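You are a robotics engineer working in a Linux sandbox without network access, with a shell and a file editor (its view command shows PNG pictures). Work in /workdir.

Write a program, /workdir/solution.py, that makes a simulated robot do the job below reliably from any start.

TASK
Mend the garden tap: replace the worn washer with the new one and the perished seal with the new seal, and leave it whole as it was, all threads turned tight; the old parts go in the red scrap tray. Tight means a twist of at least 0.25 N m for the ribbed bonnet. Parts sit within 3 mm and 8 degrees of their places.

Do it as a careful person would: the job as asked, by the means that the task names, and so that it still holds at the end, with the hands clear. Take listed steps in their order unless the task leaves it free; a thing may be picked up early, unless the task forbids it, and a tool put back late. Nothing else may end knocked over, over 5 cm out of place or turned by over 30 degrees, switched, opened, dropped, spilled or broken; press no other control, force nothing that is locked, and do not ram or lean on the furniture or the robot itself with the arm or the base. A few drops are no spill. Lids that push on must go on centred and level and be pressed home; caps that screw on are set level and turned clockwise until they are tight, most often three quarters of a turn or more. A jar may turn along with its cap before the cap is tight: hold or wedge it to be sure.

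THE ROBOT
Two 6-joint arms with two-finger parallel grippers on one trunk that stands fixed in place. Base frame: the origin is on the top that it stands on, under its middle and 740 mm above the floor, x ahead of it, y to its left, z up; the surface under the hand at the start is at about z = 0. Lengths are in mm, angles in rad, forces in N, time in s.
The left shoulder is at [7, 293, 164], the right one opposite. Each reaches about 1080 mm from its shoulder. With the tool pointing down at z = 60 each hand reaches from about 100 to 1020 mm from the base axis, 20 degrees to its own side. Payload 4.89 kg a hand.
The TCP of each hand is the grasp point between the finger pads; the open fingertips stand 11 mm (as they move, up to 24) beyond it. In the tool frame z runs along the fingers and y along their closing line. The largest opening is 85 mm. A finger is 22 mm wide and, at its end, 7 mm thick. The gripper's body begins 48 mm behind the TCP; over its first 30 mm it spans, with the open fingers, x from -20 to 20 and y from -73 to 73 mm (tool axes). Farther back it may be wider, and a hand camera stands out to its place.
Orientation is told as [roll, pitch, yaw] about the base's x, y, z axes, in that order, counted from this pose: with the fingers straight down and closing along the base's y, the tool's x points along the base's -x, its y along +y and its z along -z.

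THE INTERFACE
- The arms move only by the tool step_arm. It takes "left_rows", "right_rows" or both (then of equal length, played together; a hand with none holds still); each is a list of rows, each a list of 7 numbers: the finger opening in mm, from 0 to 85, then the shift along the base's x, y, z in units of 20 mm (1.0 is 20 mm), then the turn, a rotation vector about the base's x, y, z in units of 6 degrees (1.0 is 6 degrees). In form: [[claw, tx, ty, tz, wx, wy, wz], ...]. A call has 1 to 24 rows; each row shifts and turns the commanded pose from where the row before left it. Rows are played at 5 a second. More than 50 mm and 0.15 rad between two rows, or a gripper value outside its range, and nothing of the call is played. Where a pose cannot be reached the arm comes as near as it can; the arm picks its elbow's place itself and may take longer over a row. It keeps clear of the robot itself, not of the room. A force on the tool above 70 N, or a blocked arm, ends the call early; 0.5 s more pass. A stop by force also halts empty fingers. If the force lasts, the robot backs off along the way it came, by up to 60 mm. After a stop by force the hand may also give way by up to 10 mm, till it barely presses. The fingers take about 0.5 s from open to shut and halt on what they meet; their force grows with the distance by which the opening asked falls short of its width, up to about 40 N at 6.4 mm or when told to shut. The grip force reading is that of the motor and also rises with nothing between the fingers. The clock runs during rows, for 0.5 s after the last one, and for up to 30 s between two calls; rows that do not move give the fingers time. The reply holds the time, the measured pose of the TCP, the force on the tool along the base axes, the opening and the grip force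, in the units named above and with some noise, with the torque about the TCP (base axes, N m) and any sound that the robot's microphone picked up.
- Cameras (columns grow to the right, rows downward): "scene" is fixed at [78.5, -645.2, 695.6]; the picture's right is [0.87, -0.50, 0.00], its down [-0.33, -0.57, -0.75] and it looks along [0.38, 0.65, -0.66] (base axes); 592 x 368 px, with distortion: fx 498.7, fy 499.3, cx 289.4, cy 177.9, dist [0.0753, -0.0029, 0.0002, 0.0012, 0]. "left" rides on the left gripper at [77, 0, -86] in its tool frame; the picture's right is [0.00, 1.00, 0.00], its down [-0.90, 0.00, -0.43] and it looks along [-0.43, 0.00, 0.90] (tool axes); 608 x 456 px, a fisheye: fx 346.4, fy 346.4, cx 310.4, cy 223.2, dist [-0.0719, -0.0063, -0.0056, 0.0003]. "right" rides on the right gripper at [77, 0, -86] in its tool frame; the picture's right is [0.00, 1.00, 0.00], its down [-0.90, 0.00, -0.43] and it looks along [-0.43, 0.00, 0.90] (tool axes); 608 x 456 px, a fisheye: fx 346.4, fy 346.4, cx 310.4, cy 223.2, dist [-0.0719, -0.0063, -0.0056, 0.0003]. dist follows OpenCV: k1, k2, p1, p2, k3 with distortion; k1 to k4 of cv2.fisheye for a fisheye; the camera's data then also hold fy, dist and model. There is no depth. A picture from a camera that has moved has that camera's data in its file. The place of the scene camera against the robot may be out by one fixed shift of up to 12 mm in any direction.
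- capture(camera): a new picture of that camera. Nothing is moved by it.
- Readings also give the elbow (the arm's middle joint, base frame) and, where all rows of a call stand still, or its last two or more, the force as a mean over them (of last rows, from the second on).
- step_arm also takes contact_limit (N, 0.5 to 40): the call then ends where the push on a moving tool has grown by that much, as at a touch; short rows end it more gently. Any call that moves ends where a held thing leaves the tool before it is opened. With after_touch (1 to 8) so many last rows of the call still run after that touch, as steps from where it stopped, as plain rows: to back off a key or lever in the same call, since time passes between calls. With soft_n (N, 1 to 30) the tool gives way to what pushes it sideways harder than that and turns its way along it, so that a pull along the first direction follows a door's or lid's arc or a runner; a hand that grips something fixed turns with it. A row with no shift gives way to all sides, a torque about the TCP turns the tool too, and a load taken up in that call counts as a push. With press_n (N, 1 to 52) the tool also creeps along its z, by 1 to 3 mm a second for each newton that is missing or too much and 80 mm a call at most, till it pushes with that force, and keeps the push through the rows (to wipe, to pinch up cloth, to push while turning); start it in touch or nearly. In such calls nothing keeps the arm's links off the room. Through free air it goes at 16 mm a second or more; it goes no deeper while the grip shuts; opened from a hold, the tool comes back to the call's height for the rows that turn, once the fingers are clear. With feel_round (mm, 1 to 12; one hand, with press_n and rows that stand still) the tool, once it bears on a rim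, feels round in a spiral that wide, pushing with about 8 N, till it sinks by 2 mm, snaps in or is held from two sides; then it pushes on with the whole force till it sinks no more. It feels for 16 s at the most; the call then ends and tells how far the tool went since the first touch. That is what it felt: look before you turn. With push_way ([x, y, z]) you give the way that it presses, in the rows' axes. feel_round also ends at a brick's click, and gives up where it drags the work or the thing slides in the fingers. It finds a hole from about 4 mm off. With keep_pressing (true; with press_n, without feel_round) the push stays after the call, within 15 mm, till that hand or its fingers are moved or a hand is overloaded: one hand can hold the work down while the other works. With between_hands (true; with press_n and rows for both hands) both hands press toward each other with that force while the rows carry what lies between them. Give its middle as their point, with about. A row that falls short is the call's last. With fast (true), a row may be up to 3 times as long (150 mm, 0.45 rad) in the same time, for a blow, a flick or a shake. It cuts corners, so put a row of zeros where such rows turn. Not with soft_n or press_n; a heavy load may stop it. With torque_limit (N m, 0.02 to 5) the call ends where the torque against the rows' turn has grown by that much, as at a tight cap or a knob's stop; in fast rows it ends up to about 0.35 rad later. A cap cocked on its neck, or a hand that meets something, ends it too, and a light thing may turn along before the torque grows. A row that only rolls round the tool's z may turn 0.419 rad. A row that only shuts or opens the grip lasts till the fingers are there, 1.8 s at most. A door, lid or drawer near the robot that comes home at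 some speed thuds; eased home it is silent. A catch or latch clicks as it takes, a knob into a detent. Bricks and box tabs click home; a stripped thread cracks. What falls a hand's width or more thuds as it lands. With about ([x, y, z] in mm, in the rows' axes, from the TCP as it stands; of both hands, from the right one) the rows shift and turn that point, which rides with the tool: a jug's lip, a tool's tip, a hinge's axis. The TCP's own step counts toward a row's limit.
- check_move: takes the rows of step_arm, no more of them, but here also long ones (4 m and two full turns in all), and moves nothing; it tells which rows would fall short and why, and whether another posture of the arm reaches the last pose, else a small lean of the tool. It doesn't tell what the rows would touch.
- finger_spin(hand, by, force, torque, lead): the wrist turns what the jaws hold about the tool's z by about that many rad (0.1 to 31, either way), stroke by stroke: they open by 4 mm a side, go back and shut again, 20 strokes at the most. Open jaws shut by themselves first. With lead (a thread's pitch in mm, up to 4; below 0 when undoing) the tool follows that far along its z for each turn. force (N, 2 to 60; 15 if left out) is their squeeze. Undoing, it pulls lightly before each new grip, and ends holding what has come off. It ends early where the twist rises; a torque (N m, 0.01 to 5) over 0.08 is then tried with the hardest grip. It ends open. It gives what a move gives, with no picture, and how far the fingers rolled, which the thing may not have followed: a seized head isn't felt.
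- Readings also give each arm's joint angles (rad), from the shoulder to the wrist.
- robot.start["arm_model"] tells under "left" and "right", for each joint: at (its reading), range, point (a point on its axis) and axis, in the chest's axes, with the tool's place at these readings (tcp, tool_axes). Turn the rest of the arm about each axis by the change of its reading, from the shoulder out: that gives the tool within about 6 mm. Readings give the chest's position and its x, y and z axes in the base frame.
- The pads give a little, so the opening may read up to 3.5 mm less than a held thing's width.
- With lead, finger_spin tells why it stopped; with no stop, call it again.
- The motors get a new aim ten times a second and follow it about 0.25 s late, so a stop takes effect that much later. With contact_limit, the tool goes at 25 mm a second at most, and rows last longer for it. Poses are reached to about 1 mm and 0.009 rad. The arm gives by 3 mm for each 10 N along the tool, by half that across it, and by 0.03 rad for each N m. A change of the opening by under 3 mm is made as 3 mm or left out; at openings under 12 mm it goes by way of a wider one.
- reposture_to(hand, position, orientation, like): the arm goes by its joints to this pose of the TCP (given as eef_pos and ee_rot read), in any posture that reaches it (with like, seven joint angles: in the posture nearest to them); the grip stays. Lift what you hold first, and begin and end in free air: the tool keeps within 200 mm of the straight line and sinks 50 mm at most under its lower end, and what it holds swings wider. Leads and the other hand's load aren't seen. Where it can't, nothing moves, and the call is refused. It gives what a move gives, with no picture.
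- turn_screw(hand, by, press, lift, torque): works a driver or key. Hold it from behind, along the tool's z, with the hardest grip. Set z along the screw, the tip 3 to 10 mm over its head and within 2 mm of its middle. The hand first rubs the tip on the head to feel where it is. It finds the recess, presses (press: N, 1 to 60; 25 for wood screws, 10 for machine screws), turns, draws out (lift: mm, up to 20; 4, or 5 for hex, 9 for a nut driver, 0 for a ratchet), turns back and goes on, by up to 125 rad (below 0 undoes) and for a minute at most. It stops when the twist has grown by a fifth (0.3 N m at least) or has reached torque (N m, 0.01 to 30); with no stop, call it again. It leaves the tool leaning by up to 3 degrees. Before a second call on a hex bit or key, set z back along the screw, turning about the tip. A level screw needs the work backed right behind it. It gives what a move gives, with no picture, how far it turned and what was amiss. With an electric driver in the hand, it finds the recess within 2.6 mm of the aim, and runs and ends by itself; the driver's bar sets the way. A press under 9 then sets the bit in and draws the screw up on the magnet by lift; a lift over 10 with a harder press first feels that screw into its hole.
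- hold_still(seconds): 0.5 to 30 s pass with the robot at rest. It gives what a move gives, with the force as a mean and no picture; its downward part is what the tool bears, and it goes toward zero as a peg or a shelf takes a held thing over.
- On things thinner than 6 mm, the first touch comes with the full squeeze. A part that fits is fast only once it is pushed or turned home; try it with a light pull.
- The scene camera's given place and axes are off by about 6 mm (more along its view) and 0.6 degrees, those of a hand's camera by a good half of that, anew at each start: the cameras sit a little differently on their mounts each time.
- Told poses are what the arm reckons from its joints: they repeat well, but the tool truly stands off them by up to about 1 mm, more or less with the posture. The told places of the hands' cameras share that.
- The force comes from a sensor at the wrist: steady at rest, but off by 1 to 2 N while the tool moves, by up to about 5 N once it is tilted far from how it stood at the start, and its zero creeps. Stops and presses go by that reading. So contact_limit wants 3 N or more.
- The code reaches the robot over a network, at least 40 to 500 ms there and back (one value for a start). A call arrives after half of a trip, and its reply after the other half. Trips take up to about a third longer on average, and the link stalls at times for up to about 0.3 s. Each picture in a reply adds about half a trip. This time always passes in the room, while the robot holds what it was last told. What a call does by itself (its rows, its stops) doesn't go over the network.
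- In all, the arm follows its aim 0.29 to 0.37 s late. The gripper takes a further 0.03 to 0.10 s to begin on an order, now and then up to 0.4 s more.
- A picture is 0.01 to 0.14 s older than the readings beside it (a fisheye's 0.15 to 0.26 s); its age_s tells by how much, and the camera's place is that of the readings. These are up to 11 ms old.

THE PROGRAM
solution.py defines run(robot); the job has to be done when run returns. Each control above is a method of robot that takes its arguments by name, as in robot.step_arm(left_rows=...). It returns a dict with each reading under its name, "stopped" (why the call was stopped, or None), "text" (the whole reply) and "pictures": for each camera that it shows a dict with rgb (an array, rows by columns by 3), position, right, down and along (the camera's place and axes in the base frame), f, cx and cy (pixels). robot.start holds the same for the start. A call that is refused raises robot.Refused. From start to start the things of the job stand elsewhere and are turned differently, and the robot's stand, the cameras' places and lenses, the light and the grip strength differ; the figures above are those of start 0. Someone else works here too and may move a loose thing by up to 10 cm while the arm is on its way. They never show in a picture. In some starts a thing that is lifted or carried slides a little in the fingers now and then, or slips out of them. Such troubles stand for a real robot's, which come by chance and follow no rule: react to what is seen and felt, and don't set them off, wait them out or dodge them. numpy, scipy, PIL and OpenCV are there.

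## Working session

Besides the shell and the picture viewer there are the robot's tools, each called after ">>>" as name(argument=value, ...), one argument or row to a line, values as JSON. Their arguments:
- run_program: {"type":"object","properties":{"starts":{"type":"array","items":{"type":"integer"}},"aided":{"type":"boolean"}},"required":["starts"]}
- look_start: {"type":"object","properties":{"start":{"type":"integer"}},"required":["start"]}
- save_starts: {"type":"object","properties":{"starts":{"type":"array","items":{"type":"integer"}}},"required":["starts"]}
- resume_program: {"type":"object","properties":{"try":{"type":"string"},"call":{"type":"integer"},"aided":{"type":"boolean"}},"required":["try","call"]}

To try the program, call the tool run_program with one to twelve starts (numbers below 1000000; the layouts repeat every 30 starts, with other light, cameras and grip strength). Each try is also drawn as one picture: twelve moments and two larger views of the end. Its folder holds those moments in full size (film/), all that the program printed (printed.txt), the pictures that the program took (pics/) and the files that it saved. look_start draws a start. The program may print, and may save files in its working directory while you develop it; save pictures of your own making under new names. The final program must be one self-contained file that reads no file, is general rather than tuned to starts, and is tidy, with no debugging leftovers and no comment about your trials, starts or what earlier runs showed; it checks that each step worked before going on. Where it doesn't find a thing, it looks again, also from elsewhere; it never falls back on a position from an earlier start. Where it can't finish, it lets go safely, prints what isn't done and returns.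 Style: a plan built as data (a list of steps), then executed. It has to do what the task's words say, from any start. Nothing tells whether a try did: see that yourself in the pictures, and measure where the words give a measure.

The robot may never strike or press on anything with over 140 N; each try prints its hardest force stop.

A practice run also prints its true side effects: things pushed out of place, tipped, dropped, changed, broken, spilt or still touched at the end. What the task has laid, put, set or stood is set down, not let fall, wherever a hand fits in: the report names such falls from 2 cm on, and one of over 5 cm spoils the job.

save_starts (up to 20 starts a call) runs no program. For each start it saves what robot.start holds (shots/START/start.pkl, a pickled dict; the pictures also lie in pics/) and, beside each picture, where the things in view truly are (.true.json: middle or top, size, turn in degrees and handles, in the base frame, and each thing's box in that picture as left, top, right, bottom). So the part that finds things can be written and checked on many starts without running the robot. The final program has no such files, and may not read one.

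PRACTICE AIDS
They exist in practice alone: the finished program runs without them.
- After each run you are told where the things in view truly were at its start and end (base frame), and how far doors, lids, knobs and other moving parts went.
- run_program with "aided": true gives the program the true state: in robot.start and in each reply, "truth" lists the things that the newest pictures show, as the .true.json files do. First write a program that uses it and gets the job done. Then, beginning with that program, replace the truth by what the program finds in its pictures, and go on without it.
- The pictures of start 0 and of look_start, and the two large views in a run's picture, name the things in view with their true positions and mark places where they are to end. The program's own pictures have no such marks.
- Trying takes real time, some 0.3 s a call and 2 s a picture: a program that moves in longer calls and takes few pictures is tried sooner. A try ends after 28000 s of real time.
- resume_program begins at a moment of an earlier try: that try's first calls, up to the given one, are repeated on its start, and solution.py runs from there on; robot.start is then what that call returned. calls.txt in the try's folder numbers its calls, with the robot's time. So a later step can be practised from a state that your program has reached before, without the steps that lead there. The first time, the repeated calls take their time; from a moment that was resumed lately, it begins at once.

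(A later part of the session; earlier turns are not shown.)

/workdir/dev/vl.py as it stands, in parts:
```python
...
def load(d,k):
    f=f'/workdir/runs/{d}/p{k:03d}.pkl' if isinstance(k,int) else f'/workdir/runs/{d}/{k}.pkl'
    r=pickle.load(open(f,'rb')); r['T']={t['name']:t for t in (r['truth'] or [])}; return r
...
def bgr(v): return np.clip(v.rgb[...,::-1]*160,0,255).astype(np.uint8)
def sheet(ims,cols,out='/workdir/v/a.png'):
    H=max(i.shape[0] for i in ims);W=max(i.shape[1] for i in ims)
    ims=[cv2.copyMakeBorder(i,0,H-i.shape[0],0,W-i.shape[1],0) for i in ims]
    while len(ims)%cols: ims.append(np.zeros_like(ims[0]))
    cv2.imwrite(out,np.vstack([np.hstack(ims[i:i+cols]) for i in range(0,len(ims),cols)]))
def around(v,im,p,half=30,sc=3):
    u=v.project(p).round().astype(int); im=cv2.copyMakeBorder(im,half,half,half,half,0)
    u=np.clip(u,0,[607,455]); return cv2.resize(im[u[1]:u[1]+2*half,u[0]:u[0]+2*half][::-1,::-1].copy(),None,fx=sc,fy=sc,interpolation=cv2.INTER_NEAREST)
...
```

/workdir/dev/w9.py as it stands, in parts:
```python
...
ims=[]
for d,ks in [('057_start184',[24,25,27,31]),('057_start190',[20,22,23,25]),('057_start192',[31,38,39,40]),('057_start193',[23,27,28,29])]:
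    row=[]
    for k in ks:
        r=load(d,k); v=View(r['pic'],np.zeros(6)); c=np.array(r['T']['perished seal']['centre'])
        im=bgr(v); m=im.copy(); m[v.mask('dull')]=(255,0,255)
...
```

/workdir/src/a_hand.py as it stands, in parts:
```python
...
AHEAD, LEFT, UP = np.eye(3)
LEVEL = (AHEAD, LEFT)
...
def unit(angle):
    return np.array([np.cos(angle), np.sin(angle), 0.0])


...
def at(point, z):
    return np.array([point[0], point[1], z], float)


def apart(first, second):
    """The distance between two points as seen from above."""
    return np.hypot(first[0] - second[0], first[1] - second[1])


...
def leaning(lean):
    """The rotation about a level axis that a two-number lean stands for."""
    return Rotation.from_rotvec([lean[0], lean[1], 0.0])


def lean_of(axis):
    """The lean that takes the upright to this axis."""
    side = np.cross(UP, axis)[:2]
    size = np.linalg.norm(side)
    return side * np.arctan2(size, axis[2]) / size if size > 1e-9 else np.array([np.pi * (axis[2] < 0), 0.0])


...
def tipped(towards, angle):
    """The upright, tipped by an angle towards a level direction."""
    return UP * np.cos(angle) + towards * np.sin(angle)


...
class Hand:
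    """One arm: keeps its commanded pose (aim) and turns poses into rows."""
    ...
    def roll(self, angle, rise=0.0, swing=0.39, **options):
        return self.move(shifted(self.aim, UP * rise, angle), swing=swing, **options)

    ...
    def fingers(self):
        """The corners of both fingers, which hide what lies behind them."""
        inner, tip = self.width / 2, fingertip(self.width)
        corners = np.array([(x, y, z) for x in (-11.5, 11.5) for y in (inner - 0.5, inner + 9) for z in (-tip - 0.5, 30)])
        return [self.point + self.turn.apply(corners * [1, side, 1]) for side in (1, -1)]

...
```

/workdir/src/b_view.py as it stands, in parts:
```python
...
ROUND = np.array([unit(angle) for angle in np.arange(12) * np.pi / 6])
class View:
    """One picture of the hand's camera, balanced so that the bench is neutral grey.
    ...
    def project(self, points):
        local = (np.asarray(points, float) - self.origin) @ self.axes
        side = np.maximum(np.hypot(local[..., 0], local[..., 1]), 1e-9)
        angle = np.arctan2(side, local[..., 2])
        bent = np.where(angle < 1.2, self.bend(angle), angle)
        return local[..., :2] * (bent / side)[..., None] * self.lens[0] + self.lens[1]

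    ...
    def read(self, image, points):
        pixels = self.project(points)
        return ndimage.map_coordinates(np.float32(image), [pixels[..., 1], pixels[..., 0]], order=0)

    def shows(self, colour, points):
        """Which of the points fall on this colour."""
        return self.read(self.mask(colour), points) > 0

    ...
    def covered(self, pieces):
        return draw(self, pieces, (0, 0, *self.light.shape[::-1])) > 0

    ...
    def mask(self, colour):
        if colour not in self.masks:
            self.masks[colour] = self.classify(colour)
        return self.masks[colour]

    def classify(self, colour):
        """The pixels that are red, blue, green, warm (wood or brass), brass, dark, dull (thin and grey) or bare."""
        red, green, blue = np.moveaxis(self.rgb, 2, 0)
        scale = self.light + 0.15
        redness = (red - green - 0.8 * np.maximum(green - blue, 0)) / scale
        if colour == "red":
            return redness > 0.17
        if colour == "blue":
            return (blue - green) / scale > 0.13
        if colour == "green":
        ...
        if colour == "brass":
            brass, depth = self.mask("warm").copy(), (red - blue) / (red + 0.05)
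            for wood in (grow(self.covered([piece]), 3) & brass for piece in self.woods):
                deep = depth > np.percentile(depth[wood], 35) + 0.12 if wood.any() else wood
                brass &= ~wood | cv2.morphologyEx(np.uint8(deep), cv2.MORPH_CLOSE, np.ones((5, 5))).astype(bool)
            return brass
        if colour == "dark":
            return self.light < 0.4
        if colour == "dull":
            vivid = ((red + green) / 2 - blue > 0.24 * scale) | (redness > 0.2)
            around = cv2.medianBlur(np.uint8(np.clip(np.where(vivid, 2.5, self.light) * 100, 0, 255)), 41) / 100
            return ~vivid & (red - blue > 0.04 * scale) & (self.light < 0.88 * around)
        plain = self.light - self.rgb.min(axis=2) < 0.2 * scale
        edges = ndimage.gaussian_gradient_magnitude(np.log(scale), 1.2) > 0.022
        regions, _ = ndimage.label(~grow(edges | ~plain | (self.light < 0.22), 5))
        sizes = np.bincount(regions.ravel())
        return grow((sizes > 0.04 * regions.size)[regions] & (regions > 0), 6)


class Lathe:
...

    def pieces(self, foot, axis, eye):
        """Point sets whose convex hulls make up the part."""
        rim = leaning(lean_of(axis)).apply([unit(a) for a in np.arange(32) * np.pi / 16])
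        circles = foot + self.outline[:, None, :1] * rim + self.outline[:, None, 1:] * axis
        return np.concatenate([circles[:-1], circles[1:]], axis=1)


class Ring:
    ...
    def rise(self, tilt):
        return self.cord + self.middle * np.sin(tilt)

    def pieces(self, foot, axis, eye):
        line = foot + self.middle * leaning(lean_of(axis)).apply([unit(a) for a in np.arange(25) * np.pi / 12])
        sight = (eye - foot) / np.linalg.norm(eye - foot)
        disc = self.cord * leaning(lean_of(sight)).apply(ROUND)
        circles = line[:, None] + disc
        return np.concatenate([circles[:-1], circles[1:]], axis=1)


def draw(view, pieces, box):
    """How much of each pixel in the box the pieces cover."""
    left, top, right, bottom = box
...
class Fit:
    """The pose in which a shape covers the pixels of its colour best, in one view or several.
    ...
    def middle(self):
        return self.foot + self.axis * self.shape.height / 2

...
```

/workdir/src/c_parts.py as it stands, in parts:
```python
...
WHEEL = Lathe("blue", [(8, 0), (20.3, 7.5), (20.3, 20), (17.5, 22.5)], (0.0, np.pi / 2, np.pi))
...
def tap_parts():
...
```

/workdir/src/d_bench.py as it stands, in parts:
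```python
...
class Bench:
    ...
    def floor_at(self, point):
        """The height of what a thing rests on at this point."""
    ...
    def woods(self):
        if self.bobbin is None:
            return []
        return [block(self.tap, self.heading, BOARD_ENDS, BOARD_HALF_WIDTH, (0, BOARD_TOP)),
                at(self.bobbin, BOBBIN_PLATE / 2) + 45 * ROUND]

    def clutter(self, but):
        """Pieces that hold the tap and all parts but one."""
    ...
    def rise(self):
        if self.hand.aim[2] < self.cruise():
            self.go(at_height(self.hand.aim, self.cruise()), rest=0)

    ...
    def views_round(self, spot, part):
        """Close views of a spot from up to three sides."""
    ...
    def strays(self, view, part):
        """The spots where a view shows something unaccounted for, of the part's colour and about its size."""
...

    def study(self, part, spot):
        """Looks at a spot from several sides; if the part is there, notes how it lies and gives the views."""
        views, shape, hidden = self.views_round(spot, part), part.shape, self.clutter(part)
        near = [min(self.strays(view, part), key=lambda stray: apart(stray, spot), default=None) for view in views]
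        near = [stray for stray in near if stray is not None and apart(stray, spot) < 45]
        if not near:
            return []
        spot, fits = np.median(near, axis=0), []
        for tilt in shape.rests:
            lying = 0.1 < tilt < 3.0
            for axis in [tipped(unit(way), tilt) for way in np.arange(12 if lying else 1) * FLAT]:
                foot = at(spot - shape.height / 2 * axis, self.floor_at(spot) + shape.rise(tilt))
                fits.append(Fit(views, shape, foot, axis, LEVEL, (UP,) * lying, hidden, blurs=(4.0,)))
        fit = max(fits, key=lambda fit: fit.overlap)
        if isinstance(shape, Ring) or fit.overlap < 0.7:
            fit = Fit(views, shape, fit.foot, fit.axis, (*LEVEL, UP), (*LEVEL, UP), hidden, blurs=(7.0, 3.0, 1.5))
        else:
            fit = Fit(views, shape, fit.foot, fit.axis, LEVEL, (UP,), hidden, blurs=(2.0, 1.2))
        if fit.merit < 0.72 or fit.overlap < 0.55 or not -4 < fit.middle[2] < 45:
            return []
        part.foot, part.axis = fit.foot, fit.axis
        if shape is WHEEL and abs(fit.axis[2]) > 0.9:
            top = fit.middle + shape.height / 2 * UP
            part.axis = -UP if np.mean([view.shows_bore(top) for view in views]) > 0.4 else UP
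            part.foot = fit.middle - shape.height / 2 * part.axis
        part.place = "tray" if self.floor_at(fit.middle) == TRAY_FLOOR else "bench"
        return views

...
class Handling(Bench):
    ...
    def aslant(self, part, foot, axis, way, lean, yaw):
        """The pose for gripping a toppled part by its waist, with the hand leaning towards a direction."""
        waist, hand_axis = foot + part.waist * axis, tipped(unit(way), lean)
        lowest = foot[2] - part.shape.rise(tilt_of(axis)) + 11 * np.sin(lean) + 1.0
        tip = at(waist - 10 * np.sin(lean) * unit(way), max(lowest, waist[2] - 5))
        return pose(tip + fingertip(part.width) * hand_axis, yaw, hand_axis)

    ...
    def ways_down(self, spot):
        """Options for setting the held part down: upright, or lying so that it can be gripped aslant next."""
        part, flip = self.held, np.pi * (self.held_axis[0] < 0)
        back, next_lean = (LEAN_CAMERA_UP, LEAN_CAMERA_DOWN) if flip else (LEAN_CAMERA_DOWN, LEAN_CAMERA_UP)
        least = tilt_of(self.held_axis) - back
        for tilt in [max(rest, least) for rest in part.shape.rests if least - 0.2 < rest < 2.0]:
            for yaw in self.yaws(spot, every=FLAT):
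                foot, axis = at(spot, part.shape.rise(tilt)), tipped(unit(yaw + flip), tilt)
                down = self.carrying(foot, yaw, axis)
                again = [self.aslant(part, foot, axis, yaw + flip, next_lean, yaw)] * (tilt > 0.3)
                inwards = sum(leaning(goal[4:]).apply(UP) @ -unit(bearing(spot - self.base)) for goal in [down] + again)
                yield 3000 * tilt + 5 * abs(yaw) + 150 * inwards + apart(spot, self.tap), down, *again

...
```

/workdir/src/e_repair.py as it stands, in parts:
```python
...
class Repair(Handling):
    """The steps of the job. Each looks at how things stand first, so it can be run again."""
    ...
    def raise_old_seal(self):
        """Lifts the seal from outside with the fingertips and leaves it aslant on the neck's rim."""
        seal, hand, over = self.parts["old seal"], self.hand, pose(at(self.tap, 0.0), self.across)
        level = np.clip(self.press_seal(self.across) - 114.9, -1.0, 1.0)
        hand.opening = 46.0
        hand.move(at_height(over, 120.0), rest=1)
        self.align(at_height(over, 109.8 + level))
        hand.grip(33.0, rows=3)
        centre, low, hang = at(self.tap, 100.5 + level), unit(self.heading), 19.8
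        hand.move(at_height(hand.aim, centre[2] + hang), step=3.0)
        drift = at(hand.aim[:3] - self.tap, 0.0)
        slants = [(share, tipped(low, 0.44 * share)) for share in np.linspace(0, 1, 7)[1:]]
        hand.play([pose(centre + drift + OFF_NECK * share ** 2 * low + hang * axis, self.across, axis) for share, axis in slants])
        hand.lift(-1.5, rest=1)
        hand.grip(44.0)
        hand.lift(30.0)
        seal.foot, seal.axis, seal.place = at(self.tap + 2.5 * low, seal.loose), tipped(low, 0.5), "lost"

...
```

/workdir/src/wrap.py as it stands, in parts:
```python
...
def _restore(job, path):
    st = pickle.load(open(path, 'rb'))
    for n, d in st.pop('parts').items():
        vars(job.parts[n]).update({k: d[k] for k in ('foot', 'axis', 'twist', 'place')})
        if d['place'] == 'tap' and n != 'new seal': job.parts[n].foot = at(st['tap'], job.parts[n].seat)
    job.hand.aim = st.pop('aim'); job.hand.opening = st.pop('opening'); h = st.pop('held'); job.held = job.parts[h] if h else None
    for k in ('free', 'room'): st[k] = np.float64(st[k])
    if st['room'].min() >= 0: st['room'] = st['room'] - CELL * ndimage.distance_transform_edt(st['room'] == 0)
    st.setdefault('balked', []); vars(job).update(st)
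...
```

View /workdir/v/a.png

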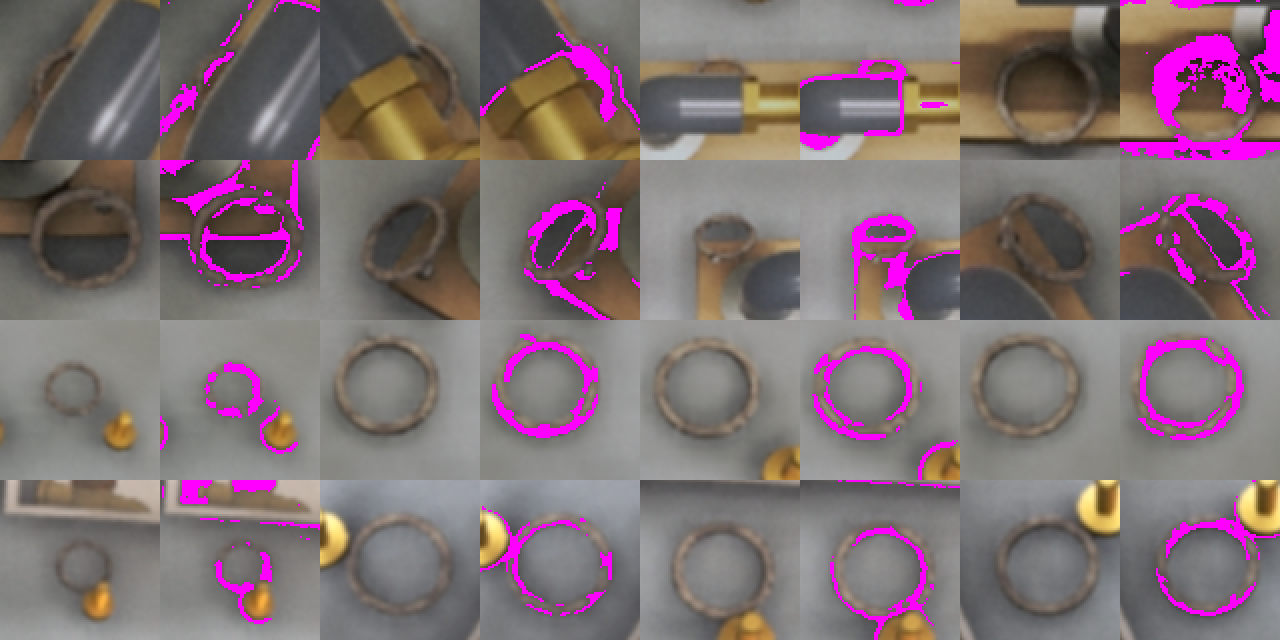

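```bash
cd /workdir && cat > dev/w10.py <<'E'
import sys,re,os,glob,pickle,time
for _f in sorted(glob.glob('/workdir/src/[a-e]_*.py')): exec(compile(open(_f).read(),_f,'exec'))
np.set_printoptions(suppress=True,precision=1,linewidth=200)
def job_of(d,call=10**9):
    f=[f for f in sorted(glob.glob(f'/workdir/runs/{d}/state*.pkl')) if int(f[-7:-4])<=call][-1]
    st=pickle.load(open(f,'rb')); job=Repair.__new__(Repair); job.parts=tap_parts()
    for n,x in st.pop('parts').items(): vars(job.parts[n]).update({k:x[k] for k in ('foot','axis','place')})
    st['room']=np.float64(st['room']); st['free']=np.float64(st['free']); st['held']=None; vars(job).update(st); return job
def view_of(job,d,k):
    r=pickle.load(open(f'/workdir/runs/{d}/p{k:03d}.pkl','rb'))
    h=Hand.__new__(Hand); h.width=r['width']; h.point=np.array(r['pos']); h.turn=Rotation.from_euler('xyz',r['rot'])
    v=View(r['pic'],job.mount,h.fingers(),job.woods()); v.T={t['name']:t for t in r['truth'] or []}; return v
def studies(d,name):
    L=open(f'/workdir/runs/{d}/log.txt').read().split('\n'); out=[]; cur=None
    for l in L:
        m=re.match(r"> study \['"+name+r"', \[(.*)\]\]",l)
        if m: cur=[np.array(eval(m.group(1))),[],0]
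        m=re.match(r"  #(\d+) PIC (\d+)",l)
        if m and cur: cur[1].append(int(m.group(2))); cur[2]=int(m.group(1))
        if l.startswith('   AT') and cur:
            if cur[1]: out.append((*cur,l))
            cur=None
    return out
E
cat > dev/w11.py <<'E'
exec(open('/workdir/dev/w10.py').read())
CAP=float(sys.argv[1]); OUT=float(sys.argv[2])
def ridges(view,poses,hidden):
    if 'chart' not in view.masks:
        known=~view.covered([*view.fingers,*hidden])&(view.light>0.15)
        view.masks['chart']=np.dstack([np.log(view.rgb+0.1),known]).astype(np.float32)
    turns=Rotation.from_rotvec(np.pad(poses[:,3:],((0,0),(0,1)))).as_matrix()
    spokes=np.einsum('nij,kj->nki',turns,np.array([unit(a) for a in np.arange(20)*np.pi/10]))
    cord=poses[:,None,:3]+16.8*spokes
    pixels=view.project(cord)
    along=np.roll(pixels,1,axis=1)-np.roll(pixels,-1,axis=1)
    mm=view.lens[0][0]/np.linalg.norm(cord-view.origin,axis=2,keepdims=True)
    across=along[...,::-1]*[1,-1]/np.linalg.norm(along,axis=2,keepdims=True)*mm
    a,b,c,d,e=(cv2.remap(view.masks['chart'],np.float32(pixels+o*across),None,cv2.INTER_LINEAR) for o in (-OUT,-1.3,0,1.3,OUT))
    known=a[...,3]*c[...,3]*e[...,3]
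    r=np.linalg.norm(((b+c+d)/3-(a+e)/2)[...,:3],axis=2)-0.5*np.linalg.norm((a-e)[...,:3],axis=2)
    return np.sum(known*np.tanh(np.maximum(r,0)/CAP),axis=1),known.sum(axis=1)
def trace(views,spot,hidden):
    rng=np.random.default_rng(0)
    poses=rng.uniform([-40,-40,2,-0.6,-0.6],[40,40,24,0.6,0.6],(30000,5))+[*spot[:2],0,0,0]
    poses[::2,3:]=0
    for s in (2.0,1.4,1.0,0.6,0.3,0.15):
        ev,kn=np.sum([ridges(v,poses,hidden) for v in views],axis=0)
        score=ev/np.maximum(kn,10*len(views))
        order=np.argsort(-score)[:int(100*s)]; best=poses[order]
        poses=np.vstack([best,np.repeat(best,30,axis=0)+s*rng.normal(size=(30*len(best),5))*[1,1,1.5,0.08,0.08]])
    return best[0],score[order[0]],kn[order[0]]/20/len(views)
def one(a):
    d,name,key,(spot,ks,call,line)=a
    job=job_of(d,call); vs=[view_of(job,d,k) for k in ks]; t=next((v.T[key] for v in vs if key in v.T),None); t0=time.time()
    part=job.parts[name]
    p,s,k=trace(vs,spot,job.clutter(part))
    c=np.array(t['centre']) if t else np.zeros(3)
    return f"{d[-3:]} {name[:3]} {ks} off {apart(spot,c):4.0f} score {s:.2f} seen {k:.2f} err {p[:3]-c} z {c[2]} tilt {np.degrees(np.hypot(*p[3:])):.0f} true {t and min(t['tilt'],180-t['tilt'])} {time.time()-t0:.0f}s"
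from multiprocessing import Pool
J=[(d,'old seal','perished seal',s) for d in ['057_start184','057_start190','057_start192','057_start193'] for s in studies(d,'old seal')[:9]]
J+=[(d,'new seal','new seal',s) for d in ['056_start170','056_start179','057_start180','057_start181','057_start186','057_start195'] for s in studies(d,'new seal')[:4]]
cv2.setNumThreads(1)
with Pool(os.cpu_count()) as p: print('\n'.join(p.map(one,J)))
E
nproc; time python dev/w11.py 0.1 4.0
```

```text
2
184 old [24, 25, 26] off   27 score 0.68 seen 0.55 err [4.6 2.1 3.2] z 14.0 tilt 41 true 6 1s
184 old [28, 29, 30] off   51 score 0.65 seen 0.50 err [4.2 5.3 5.4] z 14.0 tilt 28 true 6 1s
184 old [31, 32, 33] off   14 score 0.73 seen 0.75 err [ 3.6  1.9 -6.5] z 14.0 tilt 35 true 6 1s
184 old [34, 35, 36] off   80 score 0.32 seen 1.00 err [31.  19.2  0.9] z 14.0 tilt 24 true 6 1s
184 old [38, 39, 40] off   33 score 0.76 seen 0.68 err [  1.5   1.3 -11. ] z 14.0 tilt 36 true 6 1s
184 old [41, 42, 43] off  203 score 0.42 seen 0.58 err [  73.7 -205.2  -16.4] z 14.0 tilt 61 true 6 1s
184 old [45, 46, 47] off  135 score 0.44 seen 0.48 err [ -35.3 -119.4    4.8] z 14.0 tilt 38 true 6 1s
184 old [48] off  217 score 0.48 seen 1.00 err [-247.6    3.5   -6.6] z 14.0 tilt 48 true 6 0s
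184 old [50, 51, 52] off   50 score 0.65 seen 0.46 err [-28.7  13.7  -7.5] z 14.0 tilt 66 true 6 1s
190 old [20, 21, 22] off   51 score 0.62 seen 0.67 err [-13.8  -0.5  -9.5] z 11.0 tilt 51 true 30 1s
190 old [24, 25, 26] off   23 score 0.60 seen 0.62 err [-25.7 -13.7  -3.3] z 11.0 tilt 36 true 30 1s
190 old [27, 28, 29] off  126 score 0.26 seen 0.50 err [-59.7 -67.9  14. ] z 11.0 tilt 26 true 30 1s
190 old [30, 31] off  114 score 0.60 seen 1.00 err [112.7  67.9   9. ] z 11.0 tilt 31 true 30 1s
190 old [33, 34, 35] off  164 score 0.50 seen 0.48 err [ -25.9 -187.3    2. ] z 11.0 tilt 65 true 30 1s
190 old [37] off  236 score 0.68 seen 1.00 err [-259.3  -49.4    5.8] z 11.0 tilt 66 true 30 0s
190 old [38, 39, 40] off  200 score 0.42 seen 0.48 err [ -57.  -182.8    7.3] z 11.0 tilt 48 true 30 1s
190 old [42, 43, 44] off  226 score 0.55 seen 1.00 err [ -77.3 -175.4  -10. ] z 11.0 tilt 66 true 30 1s
190 old [46, 47, 48] off   76 score 0.43 seen 1.00 err [-45.9  85.3  -2.1] z 11.0 tilt 42 true 30 1s
192 old [28, 29, 30] off  129 score 0.46 seen 0.51 err [-96.3  66.4  19.8] z 2.0 tilt 52 true 0 1s
192 old [32, 33, 34] off   86 score 0.40 seen 0.72 err [-98.5  48.2  12.3] z 2.0 tilt 17 true 0 1s
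192 old [35, 36, 37] off  104 score 0.43 seen 0.57 err [-109.7  -79.2   10.7] z 2.0 tilt 71 true 0 1s
192 old [38, 39, 40] off   15 score 0.80 seen 1.00 err [ 0.3  0.8 -1.9] z 2.0 tilt 11 true 0 1s
192 old [42, 43, 44] off  131 score 0.57 seen 0.52 err [-114.1   89.6    4.2] z 2.0 tilt 51 true 0 1s
192 old [45, 46, 47] off  166 score 0.49 seen 0.61 err [-130.2   80.6  -10.5] z 2.0 tilt 19 true 0 1s
192 old [49, 50, 51] off   24 score 0.83 seen 1.00 err [ 0.7  0.1 -1.7] z 2.0 tilt 7 true 0 1s
192 old [53, 54, 55] off   70 score 0.45 seen 0.96 err [-92.6 -63.    3. ] z 2.0 tilt 74 true 0 1s
192 old [58, 59, 60] off  180 score 0.42 seen 0.85 err [-158.5  -66.9    2.6] z 2.0 tilt 60 true 0 1s
193 old [20, 21, 22] off  133 score 0.50 seen 0.52 err [-105.6   82.4   -0.7] z 2.0 tilt 52 true 0 1s
193 old [24, 25, 26] off  142 score 0.54 seen 0.67 err [-102.9   75.6   -0.5] z 2.0 tilt 35 true 0 1s
193 old [27, 28, 29] off   16 score 0.77 seen 0.97 err [-0.4  0.8 -4.1] z 2.0 tilt 4 true 0 1s
193 old [31, 32, 33] off  157 score 0.60 seen 0.48 err [-113.8   61.7    6.6] z 2.0 tilt 39 true 0 1s
193 old [34, 35, 36] off  104 score 0.56 seen 0.50 err [-103.7   74.2    8.8] z 2.0 tilt 54 true 0 1s
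193 old [38, 39, 40] off  245 score 0.36 seen 0.52 err [-151.5 -184.4   -6.5] z 2.0 tilt 64 true 0 1s
193 old [41] off  259 score 0.65 seen 1.00 err [  27.1 -242.8    1.1] z 2.0 tilt 46 true 0 0s
193 old [44, 45, 46] off  186 score 0.51 seen 1.00 err [-64.  178.5  27.6] z 2.0 tilt 54 true 0 1s
193 old [48, 49, 50] off  143 score 0.45 seen 0.47 err [-129.6  -94.4   18.4] z 2.0 tilt 46 true 0 1s
170 new [14, 15, 16] off    1 score 1.00 seen 1.00 err [ 0.5  0.5 -1. ] z 21.0 tilt 5 true 0 1s
170 new [23, 24, 25] off    3 score 1.00 seen 1.00 err [0.6 0.2 0.9] z 22.0 tilt 14 true 9 1s
170 new [28, 29, 30] off  114 score 0.37 seen 0.50 err [   9.6 -151.6    8.8] z 12.0 tilt 31 true 17 1s
170 new [32, 33, 34] off    1 score 0.99 seen 0.92 err [-0.1  0.   2.6] z 12.0 tilt 20 true 17 1s
179 new [14, 15, 16] off    1 score 0.98 seen 1.00 err [-0.1  0.7 -1.9] z 21.0 tilt 2 true 0 1s
179 new [23, 24, 25] off    1 score 1.00 seen 1.00 err [-0.3 -0.2  0.3] z 22.0 tilt 4 true 7 1s
179 new [26, 27, 28] off    2 score 1.00 seen 1.00 err [-0.8  0.1 -1. ] z 22.0 tilt 2 true 5 1s
179 new [29, 30, 31] off    1 score 1.00 seen 1.00 err [-0.   0.7  0.1] z 21.0 tilt 5 true 0 1s
180 new [14, 15, 16, 17] off    1 score 0.97 seen 1.00 err [-0.9  0.9  0.4] z 21.0 tilt 9 true 0 1s
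180 new [19, 20, 21] off    1 score 1.00 seen 1.00 err [-0.2  0.8 -1.6] z 21.0 tilt 3 true 0 1s
180 new [28, 29, 30] off    4 score 0.93 seen 1.00 err [ 1.4  0.9 -2.9] z 22.0 tilt 1 true 8 1s
180 new [31, 32, 33] off    1 score 0.97 seen 1.00 err [0.8 1.3 0.8] z 21.0 tilt 15 true 14 1s
181 new [20, 21, 22, 23] off    6 score 0.95 seen 1.00 err [-0.4  1.1  2.5] z 21.0 tilt 4 true 0 1s
181 new [25, 26, 27] off    6 score 0.99 seen 1.00 err [-0.   0.  -1.3] z 21.0 tilt 6 true 0 1s
181 new [34, 35, 36] off    2 score 0.99 seen 1.00 err [-0.1  0.8  0.2] z 22.0 tilt 4 true 9 1s
181 new [37, 38, 39] off   37 score 0.98 seen 1.00 err [ 1.1 -0.6  0.7] z 21.0 tilt 23 true 18 1s
186 new [22, 23, 24] off    1 score 1.00 seen 1.00 err [ 1.   0.2 -1.1] z 21.0 tilt 1 true 0 1s
186 new [31, 32, 33] off    5 score 0.93 seen 1.00 err [ 0.7  0.1 -1.1] z 22.0 tilt 12 true 9 1s
186 new [34, 35, 36] off   19 score 1.00 seen 0.94 err [0.6 1.  1.8] z 2.0 tilt 10 true 0 1s
195 new [14, 15, 16] off    1 score 1.00 seen 1.00 err [-0.3  0.5 -2.3] z 21.0 tilt 3 true 0 1s
195 new [25, 26, 27] off    4 score 0.93 seen 1.00 err [-1.  -0.8  0.8] z 22.0 tilt 6 true 10 1s
195 new [30, 31, 32] off  106 score 0.37 seen 0.50 err [-36.1 129.2  24. ] z 11.0 tilt 19 true 31 1s
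195 new [34, 35, 36] off    0 score 1.00 seen 0.89 err [-0.4 -1.   0.5] z 11.0 tilt 31 true 31 1s
real	0m32.961s
user	0m55.014s
sys	0m5.438s
```

```bash
cd /workdir && cat > dev/w9.py <<'E'
exec(open('/workdir/dev/vl.py').read())
ims=[]
for d,ks in [('057_start184',[25,31,32,38]),('057_start190',[20,22,23,25]),('057_start192',[31,38,39,40]),('057_start193',[23,27,28,29])]:
    row=[]
    for k in ks:
        r=load(d,k); v=View(r['pic'],np.zeros(6)); c=np.array(r['T']['perished seal']['centre'])
        im=bgr(v); R,G,B=np.moveaxis(v.rgb,2,0); w=(R-B)/(v.light+0.1)
        m=cv2.applyColorMap(np.uint8(np.clip((w+0.1)/0.7*255,0,255)),cv2.COLORMAP_TURBO)
        row+= [around(v,im,c,40,2),around(v,m,c,40,2)]
    ims+=row
bar=cv2.applyColorMap(np.uint8(np.tile(np.linspace(0,255,160),(160,1))),cv2.COLORMAP_TURBO)
sheet(ims+[bar],8)
E
python dev/w9.py
```

```text
(no output)
```

View /workdir/v/a.png

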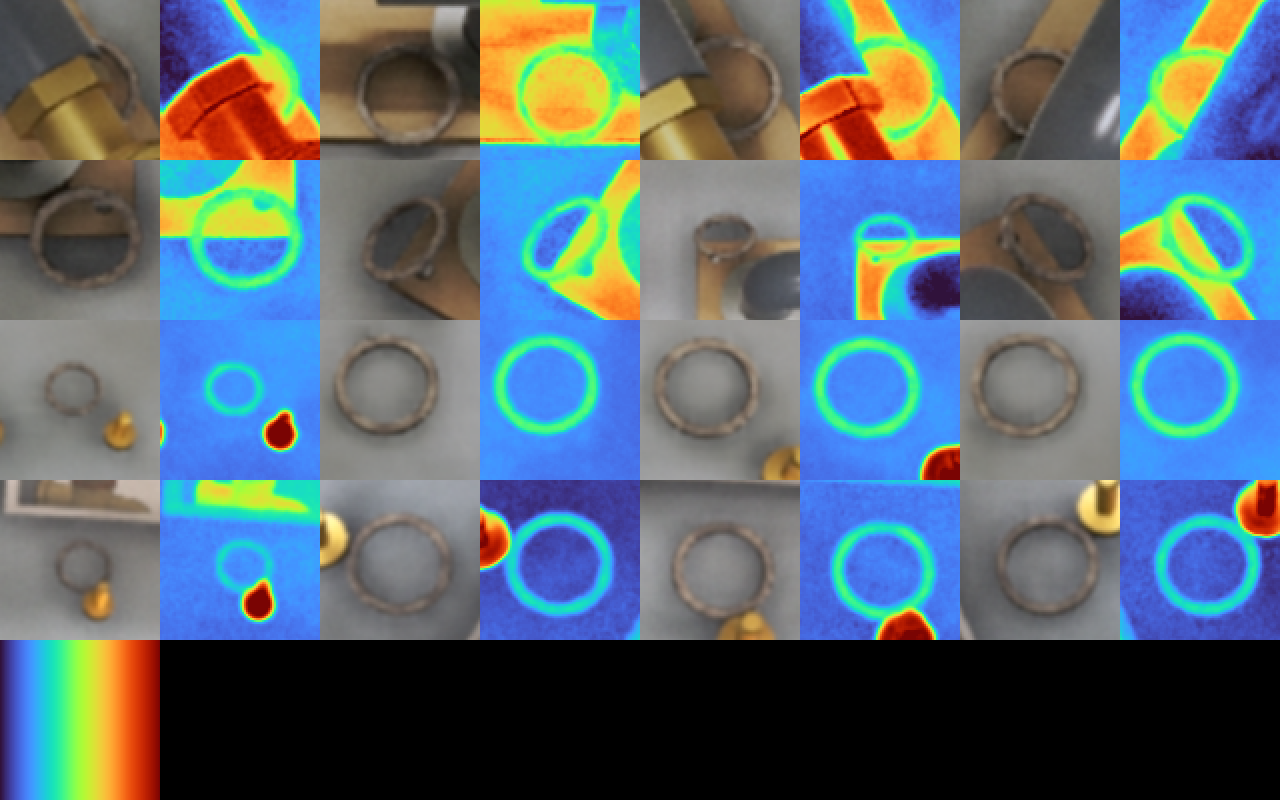

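```bash
cd /workdir && cat > dev/w12.py <<'E'
exec(open('/workdir/dev/w10.py').read())
LO,HI=float(sys.argv[1]),float(sys.argv[2])
_c=View.classify
def classify(self,colour):
    if colour!='dull': return _c(self,colour)
    red,green,blue=np.moveaxis(self.rgb,2,0)
    warmth=(red-blue)/(self.light+0.1)
    around=cv2.medianBlur(np.uint8(np.clip(warmth*200+50,0,255)),25)/200-0.25
    band=(warmth>LO)&(warmth<HI)&(red>green)&(self.light>0.25)
    thick=cv2.morphologyEx(np.uint8(band),cv2.MORPH_OPEN,np.ones((4,4)))>0
    return band&((np.abs(warmth-around)>0.06)&(ndimage.gaussian_gradient_magnitude(warmth,1.0)<0.035)|thick)
View.classify=classify
if __name__=='__main__':
  exec(open('/workdir/dev/vl.py').read().split('\n',2)[2])
  ims=[]
  L=[('057_start184',[25,31,32,38]),('057_start190',[20,22,23,25]),('057_start192',[31,38,39,40]),('057_start193',[23,27,28,29]),('056_start158',[22,19,18,17]),('056_start159',[19,20,21,22]),('052_start103',[1,2,3,4])]
  for d,ks in L:
    for k in ks:
        r=load(d,k); v=View(r['pic'],np.zeros(6))
        if 'perished seal' not in r['T']: continue
        c=np.array(r['T']['perished seal']['centre'])
        im=bgr(v); m=im.copy(); m[v.mask('dull')]=(255,0,255)
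        ims+= [around(v,im,c,50,1.5),around(v,m,c,50,1.5)]
  sheet(ims,8)
E
python dev/w12.py 0.08 0.29
```

```text
(no output)
```

View /workdir/v/a.png

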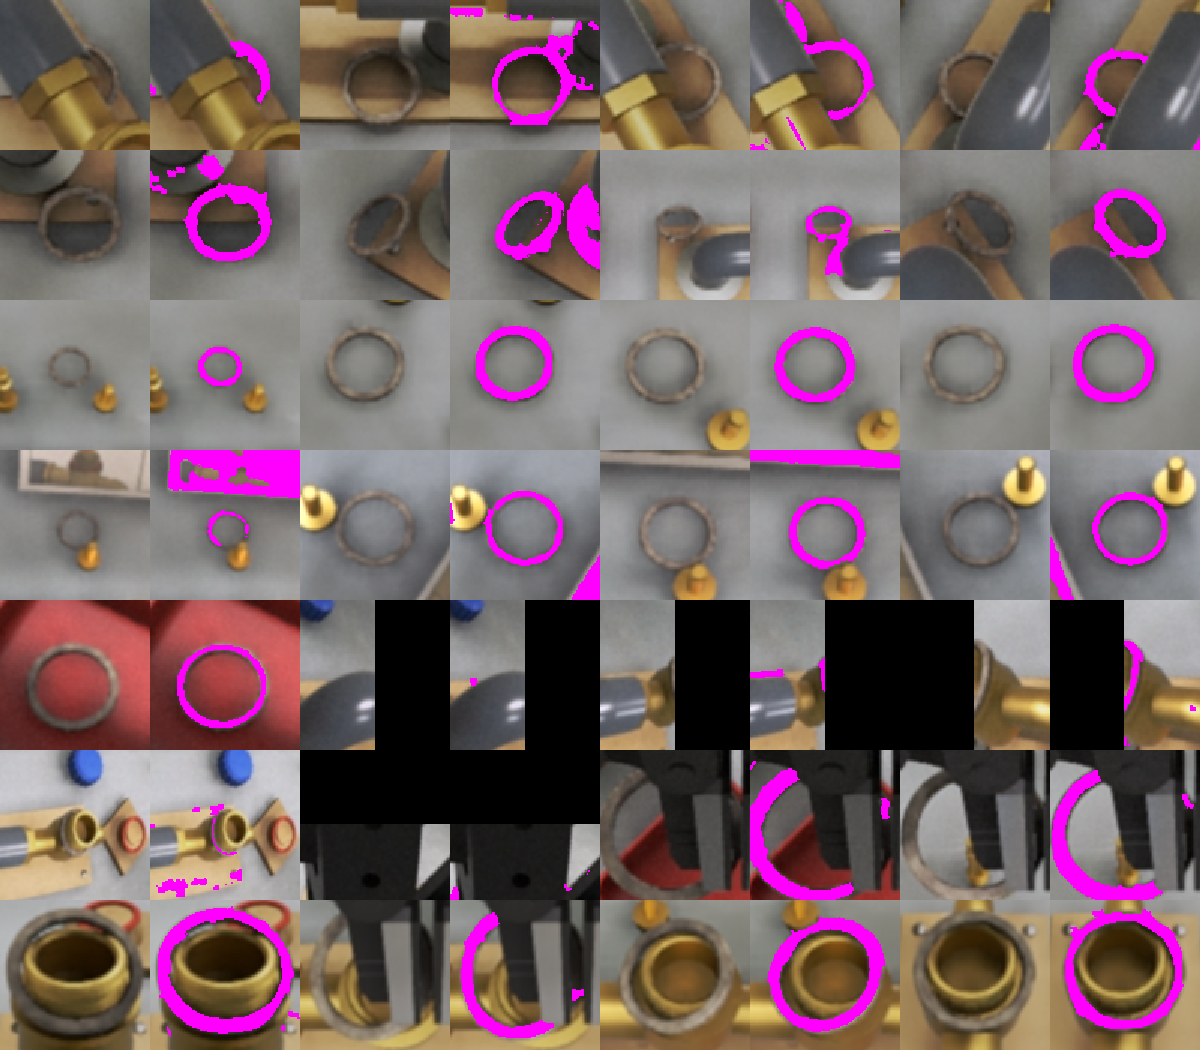

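```bash
cd /workdir && python - <<'E'
p='src/b_view.py'; s=open(p).read()
old=s[s.index('        if colour == "dull":'):s.index('        plain = self.light - self.rgb.min')]
new='''        if colour == "dull":
            warmth = (red - blue) / (self.light + 0.1)
            around = cv2.medianBlur(np.uint8(np.clip(warmth * 200 + 50, 0, 255)), 25) / 200 - 0.25
            thin = (np.abs(warmth - around) > 0.06) & (ndimage.gaussian_gradient_magnitude(warmth, 1.0) < 0.035)
            dull = (warmth > 0.08) & (warmth < 0.29) & (red > green) & (self.light > 0.25)
            return dull & thin | ndimage.binary_opening(dull, np.ones((4, 4)))
'''
s=s.replace(old,new).replace("dull (thin and grey)","dull (grey-brown)")
s=s.replace('''    def pieces(self, foot, axis, eye):
        """Point sets whose convex hulls make up the part."""''','''    def guesses(self, views, spot, floor):
        """Feet and axes of the ways in which the part may rest at a spot."""
        for tilt in self.rests:
            for way in np.arange(12 if 0.1 < tilt < 3.0 else 1) * np.pi / 6:
                axis = tipped(unit(way), tilt)
                yield at(spot - self.height / 2 * axis, floor + self.rise(tilt)), axis

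    def pieces(self, foot, axis, eye):
        """Point sets whose convex hulls make up the part."""''')
s=s.replace('''        return self.cord + self.middle * np.sin(tilt)

''','''        return self.cord + self.middle * np.sin(tilt)

    def guesses(self, views, spot, floor):
        """For the ring lying flat or leaning, the centres near a spot that put most of its cord on its colour."""
        centres = at(spot, 0.0) + np.mgrid[-36:37:2, -36:37:2, floor / 2 + 2:floor / 2 + 17:4.5].reshape(3, -1).T
        for axis in [UP] + [tipped(way, 0.45) for way in ROUND[::2]]:
            spokes = leaning(lean_of(axis)).apply(ROUND)
            hits = sum(weight * view.shows(self.colour, centres[:, None] + radius * spokes).sum(axis=1)
                       for view in views for radius, weight in [(11.0, -0.5), (self.middle, 1.0), (23.0, -0.5)])
            yield centres[np.argmax(hits)], axis

''')
open(p,'w').write(s)
p='src/d_bench.py'; s=open(p).read()
old=s[s.index("    def study(self, part, spot):"):s.index("        part.foot, part.axis = fit.foot, fit.axis\n        if shape is WHEEL")]
new='''    def recognise(self, views, part, spot):
        """The fit of a part that rests near a spot, or None."""
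        shape, hidden = part.shape, self.clutter(part)
        near = [min(self.strays(view, part), key=lambda stray: apart(stray, spot), default=None) for view in views]
        near = [stray for stray in near if stray is not None and apart(stray, spot) < 45]
        if not views or not near and isinstance(shape, Lathe):
            return None
        spot = np.median(near or [spot], axis=0)
        fit = max((Fit(views, shape, foot, axis, LEVEL, (UP,), hidden, blurs=(4.0,))
                   for foot, axis in shape.guesses(views, spot, self.floor_at(spot))), key=lambda fit: fit.overlap)
        if isinstance(shape, Ring) or fit.overlap < 0.7:
            fit = Fit(views, shape, fit.foot, fit.axis, (*LEVEL, UP), (*LEVEL, UP), hidden, blurs=(5.0, 3.0, 1.5))
        else:
            fit = Fit(views, shape, fit.foot, fit.axis, LEVEL, (UP,), hidden, blurs=(2.0, 1.2))
        return fit if fit.merit > 0.72 and fit.overlap > 0.55 and -4 < fit.middle[2] < 45 else None

    def study(self, part, spot):
        """Looks at a spot from several sides; if the part is there, notes how it lies and gives the views."""
        views, shape = self.views_round(spot, part), part.shape
        fit = self.recognise(views, part, spot)
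        if fit is None:
            return []
'''
s=s.replace(old,new).replace("again = [self.aslant(part, foot, axis, yaw + flip, next_lean, yaw)] * (tilt > 0.3)","again = [self.aslant(part, foot, axis, yaw + flip, next_lean, yaw)] if tilt > 0.3 else []")
open(p,'w').write(s)
E
cat > dev/w11.py <<'E'
exec(open('/workdir/dev/w10.py').read())
_fi=Fit.__init__
def _f2(s,*a,**k): _fi(s,*a,**k); Fit.last=s
Fit.__init__=_f2
def one(a):
    d,name,key,(spot,ks,call,line)=a
    job=job_of(d,call); vs=[view_of(job,d,k) for k in ks]; t=next((v.T[key] for v in vs if key in v.T),None); t0=time.time()
    part=job.parts[name]; Fit.last=None
    ok=job.recognise(vs,part,spot); f=Fit.last
    c=np.array(t['centre']) if t else np.zeros(3)
    if not ok and apart(spot,c)>50 and (not f or f.overlap<0.4): return None
    if not f: return f'{d[-3:]} {name} {ks} off {apart(spot,c):.0f} nothing'
    return f"{d[-3:]} {name[:3]} {ks[0]} off {apart(spot,c):3.0f} {'OK' if ok else '--'} sc {f.score:.2f} al {f.alone:.2f} seen {f.seen:.2f} ov {f.overlap:.2f} err {f.middle-c} z {c[2]:.0f} tilt {np.degrees(f.tilt):.0f}/{t and t['tilt']} {time.time()-t0:.0f}s"
from multiprocessing import Pool
J=[(d,'old seal','perished seal',s) for d in ['057_start184','057_start190','057_start192','057_start193'] for s in studies(d,'old seal')[:14]]
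J+=[(d,'new seal','new seal',s) for d in ['056_start170','056_start179','057_start180','057_start181','057_start186','057_start195'] for s in studies(d,'new seal')[:4]]
cv2.setNumThreads(1)
with Pool(2) as p: print('\n'.join(filter(None,p.map(one,J))))
E
time python dev/w11.py
```

```text
184 old 24 off  27 OK sc 1.00 al 0.91 seen 0.54 ov 0.72 err [1.4 0.7 1.8] z 14 tilt 17/174 4s
184 old 31 off  14 OK sc 0.96 al 0.94 seen 0.73 ov 0.72 err [2.  0.7 2.6] z 14 tilt 10/174 4s
184 old 34 off  80 -- sc 0.00 al 1.00 seen 0.12 ov 0.73 err [ 75.8 -22.3   4.6] z 14 tilt 58/174 4s
184 old 38 off  33 OK sc 0.98 al 0.95 seen 0.70 ov 0.76 err [2.  1.  2.3] z 14 tilt 9/174 4s
184 old 50 off  50 -- sc 0.00 al 0.43 seen 0.19 ov 0.48 err [-10.6  18.5   8.5] z 14 tilt 64/174 4s
190 old 20 off  51 OK sc 1.00 al 0.92 seen 0.92 ov 0.71 err [ 0.6 -0.   1.1] z 11 tilt 29/150 4s
190 old 24 off  23 OK sc 1.00 al 0.94 seen 0.99 ov 0.74 err [ 0.9 -0.2  1.2] z 11 tilt 27/150 3s
190 old 53 off  40 OK sc 1.00 al 0.95 seen 0.98 ov 0.74 err [0.7 0.4 1.8] z 11 tilt 28/150 3s
192 old 28 off 129 -- sc 0.97 al 0.71 seen 0.34 ov 0.49 err [-114.5   90.7   23.5] z 2 tilt 49/0 4s
192 old 38 off  15 OK sc 1.00 al 1.00 seen 1.00 ov 0.88 err [-0.5  0.   2.3] z 2 tilt 1/0 3s
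192 old 42 off 131 -- sc 0.71 al 0.90 seen 0.28 ov 0.43 err [-114.9   72.5   18.5] z 2 tilt 49/0 4s
192 old 49 off  24 OK sc 1.00 al 1.00 seen 1.00 ov 0.86 err [-0.3 -0.2  2.3] z 2 tilt 1/0 4s
192 old 63 off 212 -- sc 0.00 al 1.00 seen 0.12 ov 0.72 err [-213.8  -71.2   20. ] z 2 tilt 53/0 4s
192 old 78 off 129 -- sc 0.95 al 0.68 seen 0.35 ov 0.46 err [-113.8   90.    22. ] z 2 tilt 49/0 4s
193 old 20 off 133 -- sc 0.00 al 0.67 seen 0.15 ov 0.41 err [-102.5   55.9    6.3] z 2 tilt 57/0 4s
193 old 24 off 142 -- sc 1.00 al 0.76 seen 0.21 ov 0.49 err [-106.9   55.1   21.7] z 2 tilt 42/0 4s
193 old 27 off  16 OK sc 0.96 al 1.00 seen 1.00 ov 0.77 err [-1.7 -0.   1.8] z 2 tilt 1/0 4s
193 old 31 off 157 -- sc 1.00 al 0.50 seen 0.27 ov 0.44 err [-101.8   62.3   23.2] z 2 tilt 50/0 4s
193 old 63 off 107 -- sc 0.87 al 0.70 seen 0.27 ov 0.41 err [-106.6   55.7   21.7] z 2 tilt 55/0 4s
193 old 67 off 133 -- sc 1.00 al 0.50 seen 0.21 ov 0.42 err [-100.6   56.8   16.3] z 2 tilt 52/0 4s
170 new 14 off   1 OK sc 1.00 al 1.00 seen 1.00 ov 0.76 err [ 0.7 -0.   2.4] z 21 tilt 1/0 3s
170 new 23 off   3 OK sc 1.00 al 1.00 seen 1.00 ov 0.78 err [1.  0.1 2.3] z 22 tilt 9/9 4s
170 new 32 off   1 OK sc 1.00 al 1.00 seen 0.97 ov 0.78 err [-0.2 -0.1  2.8] z 12 tilt 17/17 4s
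179 new 14 off   1 OK sc 1.00 al 1.00 seen 1.00 ov 0.74 err [-0.3  0.4  1.4] z 21 tilt 2/0 4s
179 new 23 off   1 OK sc 1.00 al 1.00 seen 1.00 ov 0.77 err [ 0.3 -0.1  2.1] z 22 tilt 7/7 4s
179 new 26 off   2 OK sc 1.00 al 1.00 seen 1.00 ov 0.77 err [ 0. -0.  2.] z 22 tilt 5/5 4s
179 new 29 off   1 OK sc 1.00 al 1.00 seen 1.00 ov 0.78 err [0.3 0.4 2.3] z 21 tilt 2/0 3s
180 new 14 off   1 OK sc 0.95 al 1.00 seen 1.00 ov 0.73 err [-0.5  0.3  1.8] z 21 tilt 1/0 4s
180 new 19 off   1 OK sc 1.00 al 1.00 seen 1.00 ov 0.76 err [-0.4  0.4  2. ] z 21 tilt 1/0 2s
180 new 28 off   4 OK sc 1.00 al 1.00 seen 1.00 ov 0.78 err [ 0.  -0.   1.9] z 22 tilt 6/8 3s
180 new 31 off   1 OK sc 1.00 al 1.00 seen 1.00 ov 0.77 err [-0.5  0.7  2.8] z 21 tilt 13/14 3s
181 new 20 off   6 OK sc 0.94 al 1.00 seen 1.00 ov 0.74 err [-0.7  0.3  2.6] z 21 tilt 1/0 4s
181 new 25 off   6 OK sc 1.00 al 1.00 seen 1.00 ov 0.76 err [-0.5 -0.6  2.1] z 21 tilt 1/0 3s
181 new 34 off   2 OK sc 1.00 al 1.00 seen 1.00 ov 0.77 err [-0.2  0.1  2.2] z 22 tilt 8/9 3s
181 new 37 off  37 OK sc 1.00 al 1.00 seen 1.00 ov 0.74 err [-0.4  0.2  2.5] z 21 tilt 17/18 3s
186 new 22 off   1 OK sc 1.00 al 1.00 seen 1.00 ov 0.78 err [0.6 0.1 1.3] z 21 tilt 1/0 3s
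186 new 31 off   5 OK sc 1.00 al 1.00 seen 1.00 ov 0.80 err [ 0.2 -0.2  1.6] z 22 tilt 8/9 3s
186 new 34 off  19 OK sc 1.00 al 1.00 seen 1.00 ov 0.85 err [0.5 0.1 2.3] z 2 tilt 1/0 3s
195 new 14 off   1 OK sc 1.00 al 1.00 seen 1.00 ov 0.74 err [-0.6  0.   1.9] z 21 tilt 1/0 3s
195 new 25 off   4 OK sc 1.00 al 1.00 seen 1.00 ov 0.76 err [-1.  -0.8  1.9] z 22 tilt 8/10 3s
195 new 34 off   0 OK sc 1.00 al 1.00 seen 1.00 ov 0.80 err [-0.4 -0.8  1.7] z 11 tilt 30/149 3s
real	2m21.116s
user	4m35.368s
sys	0m0.274s
```

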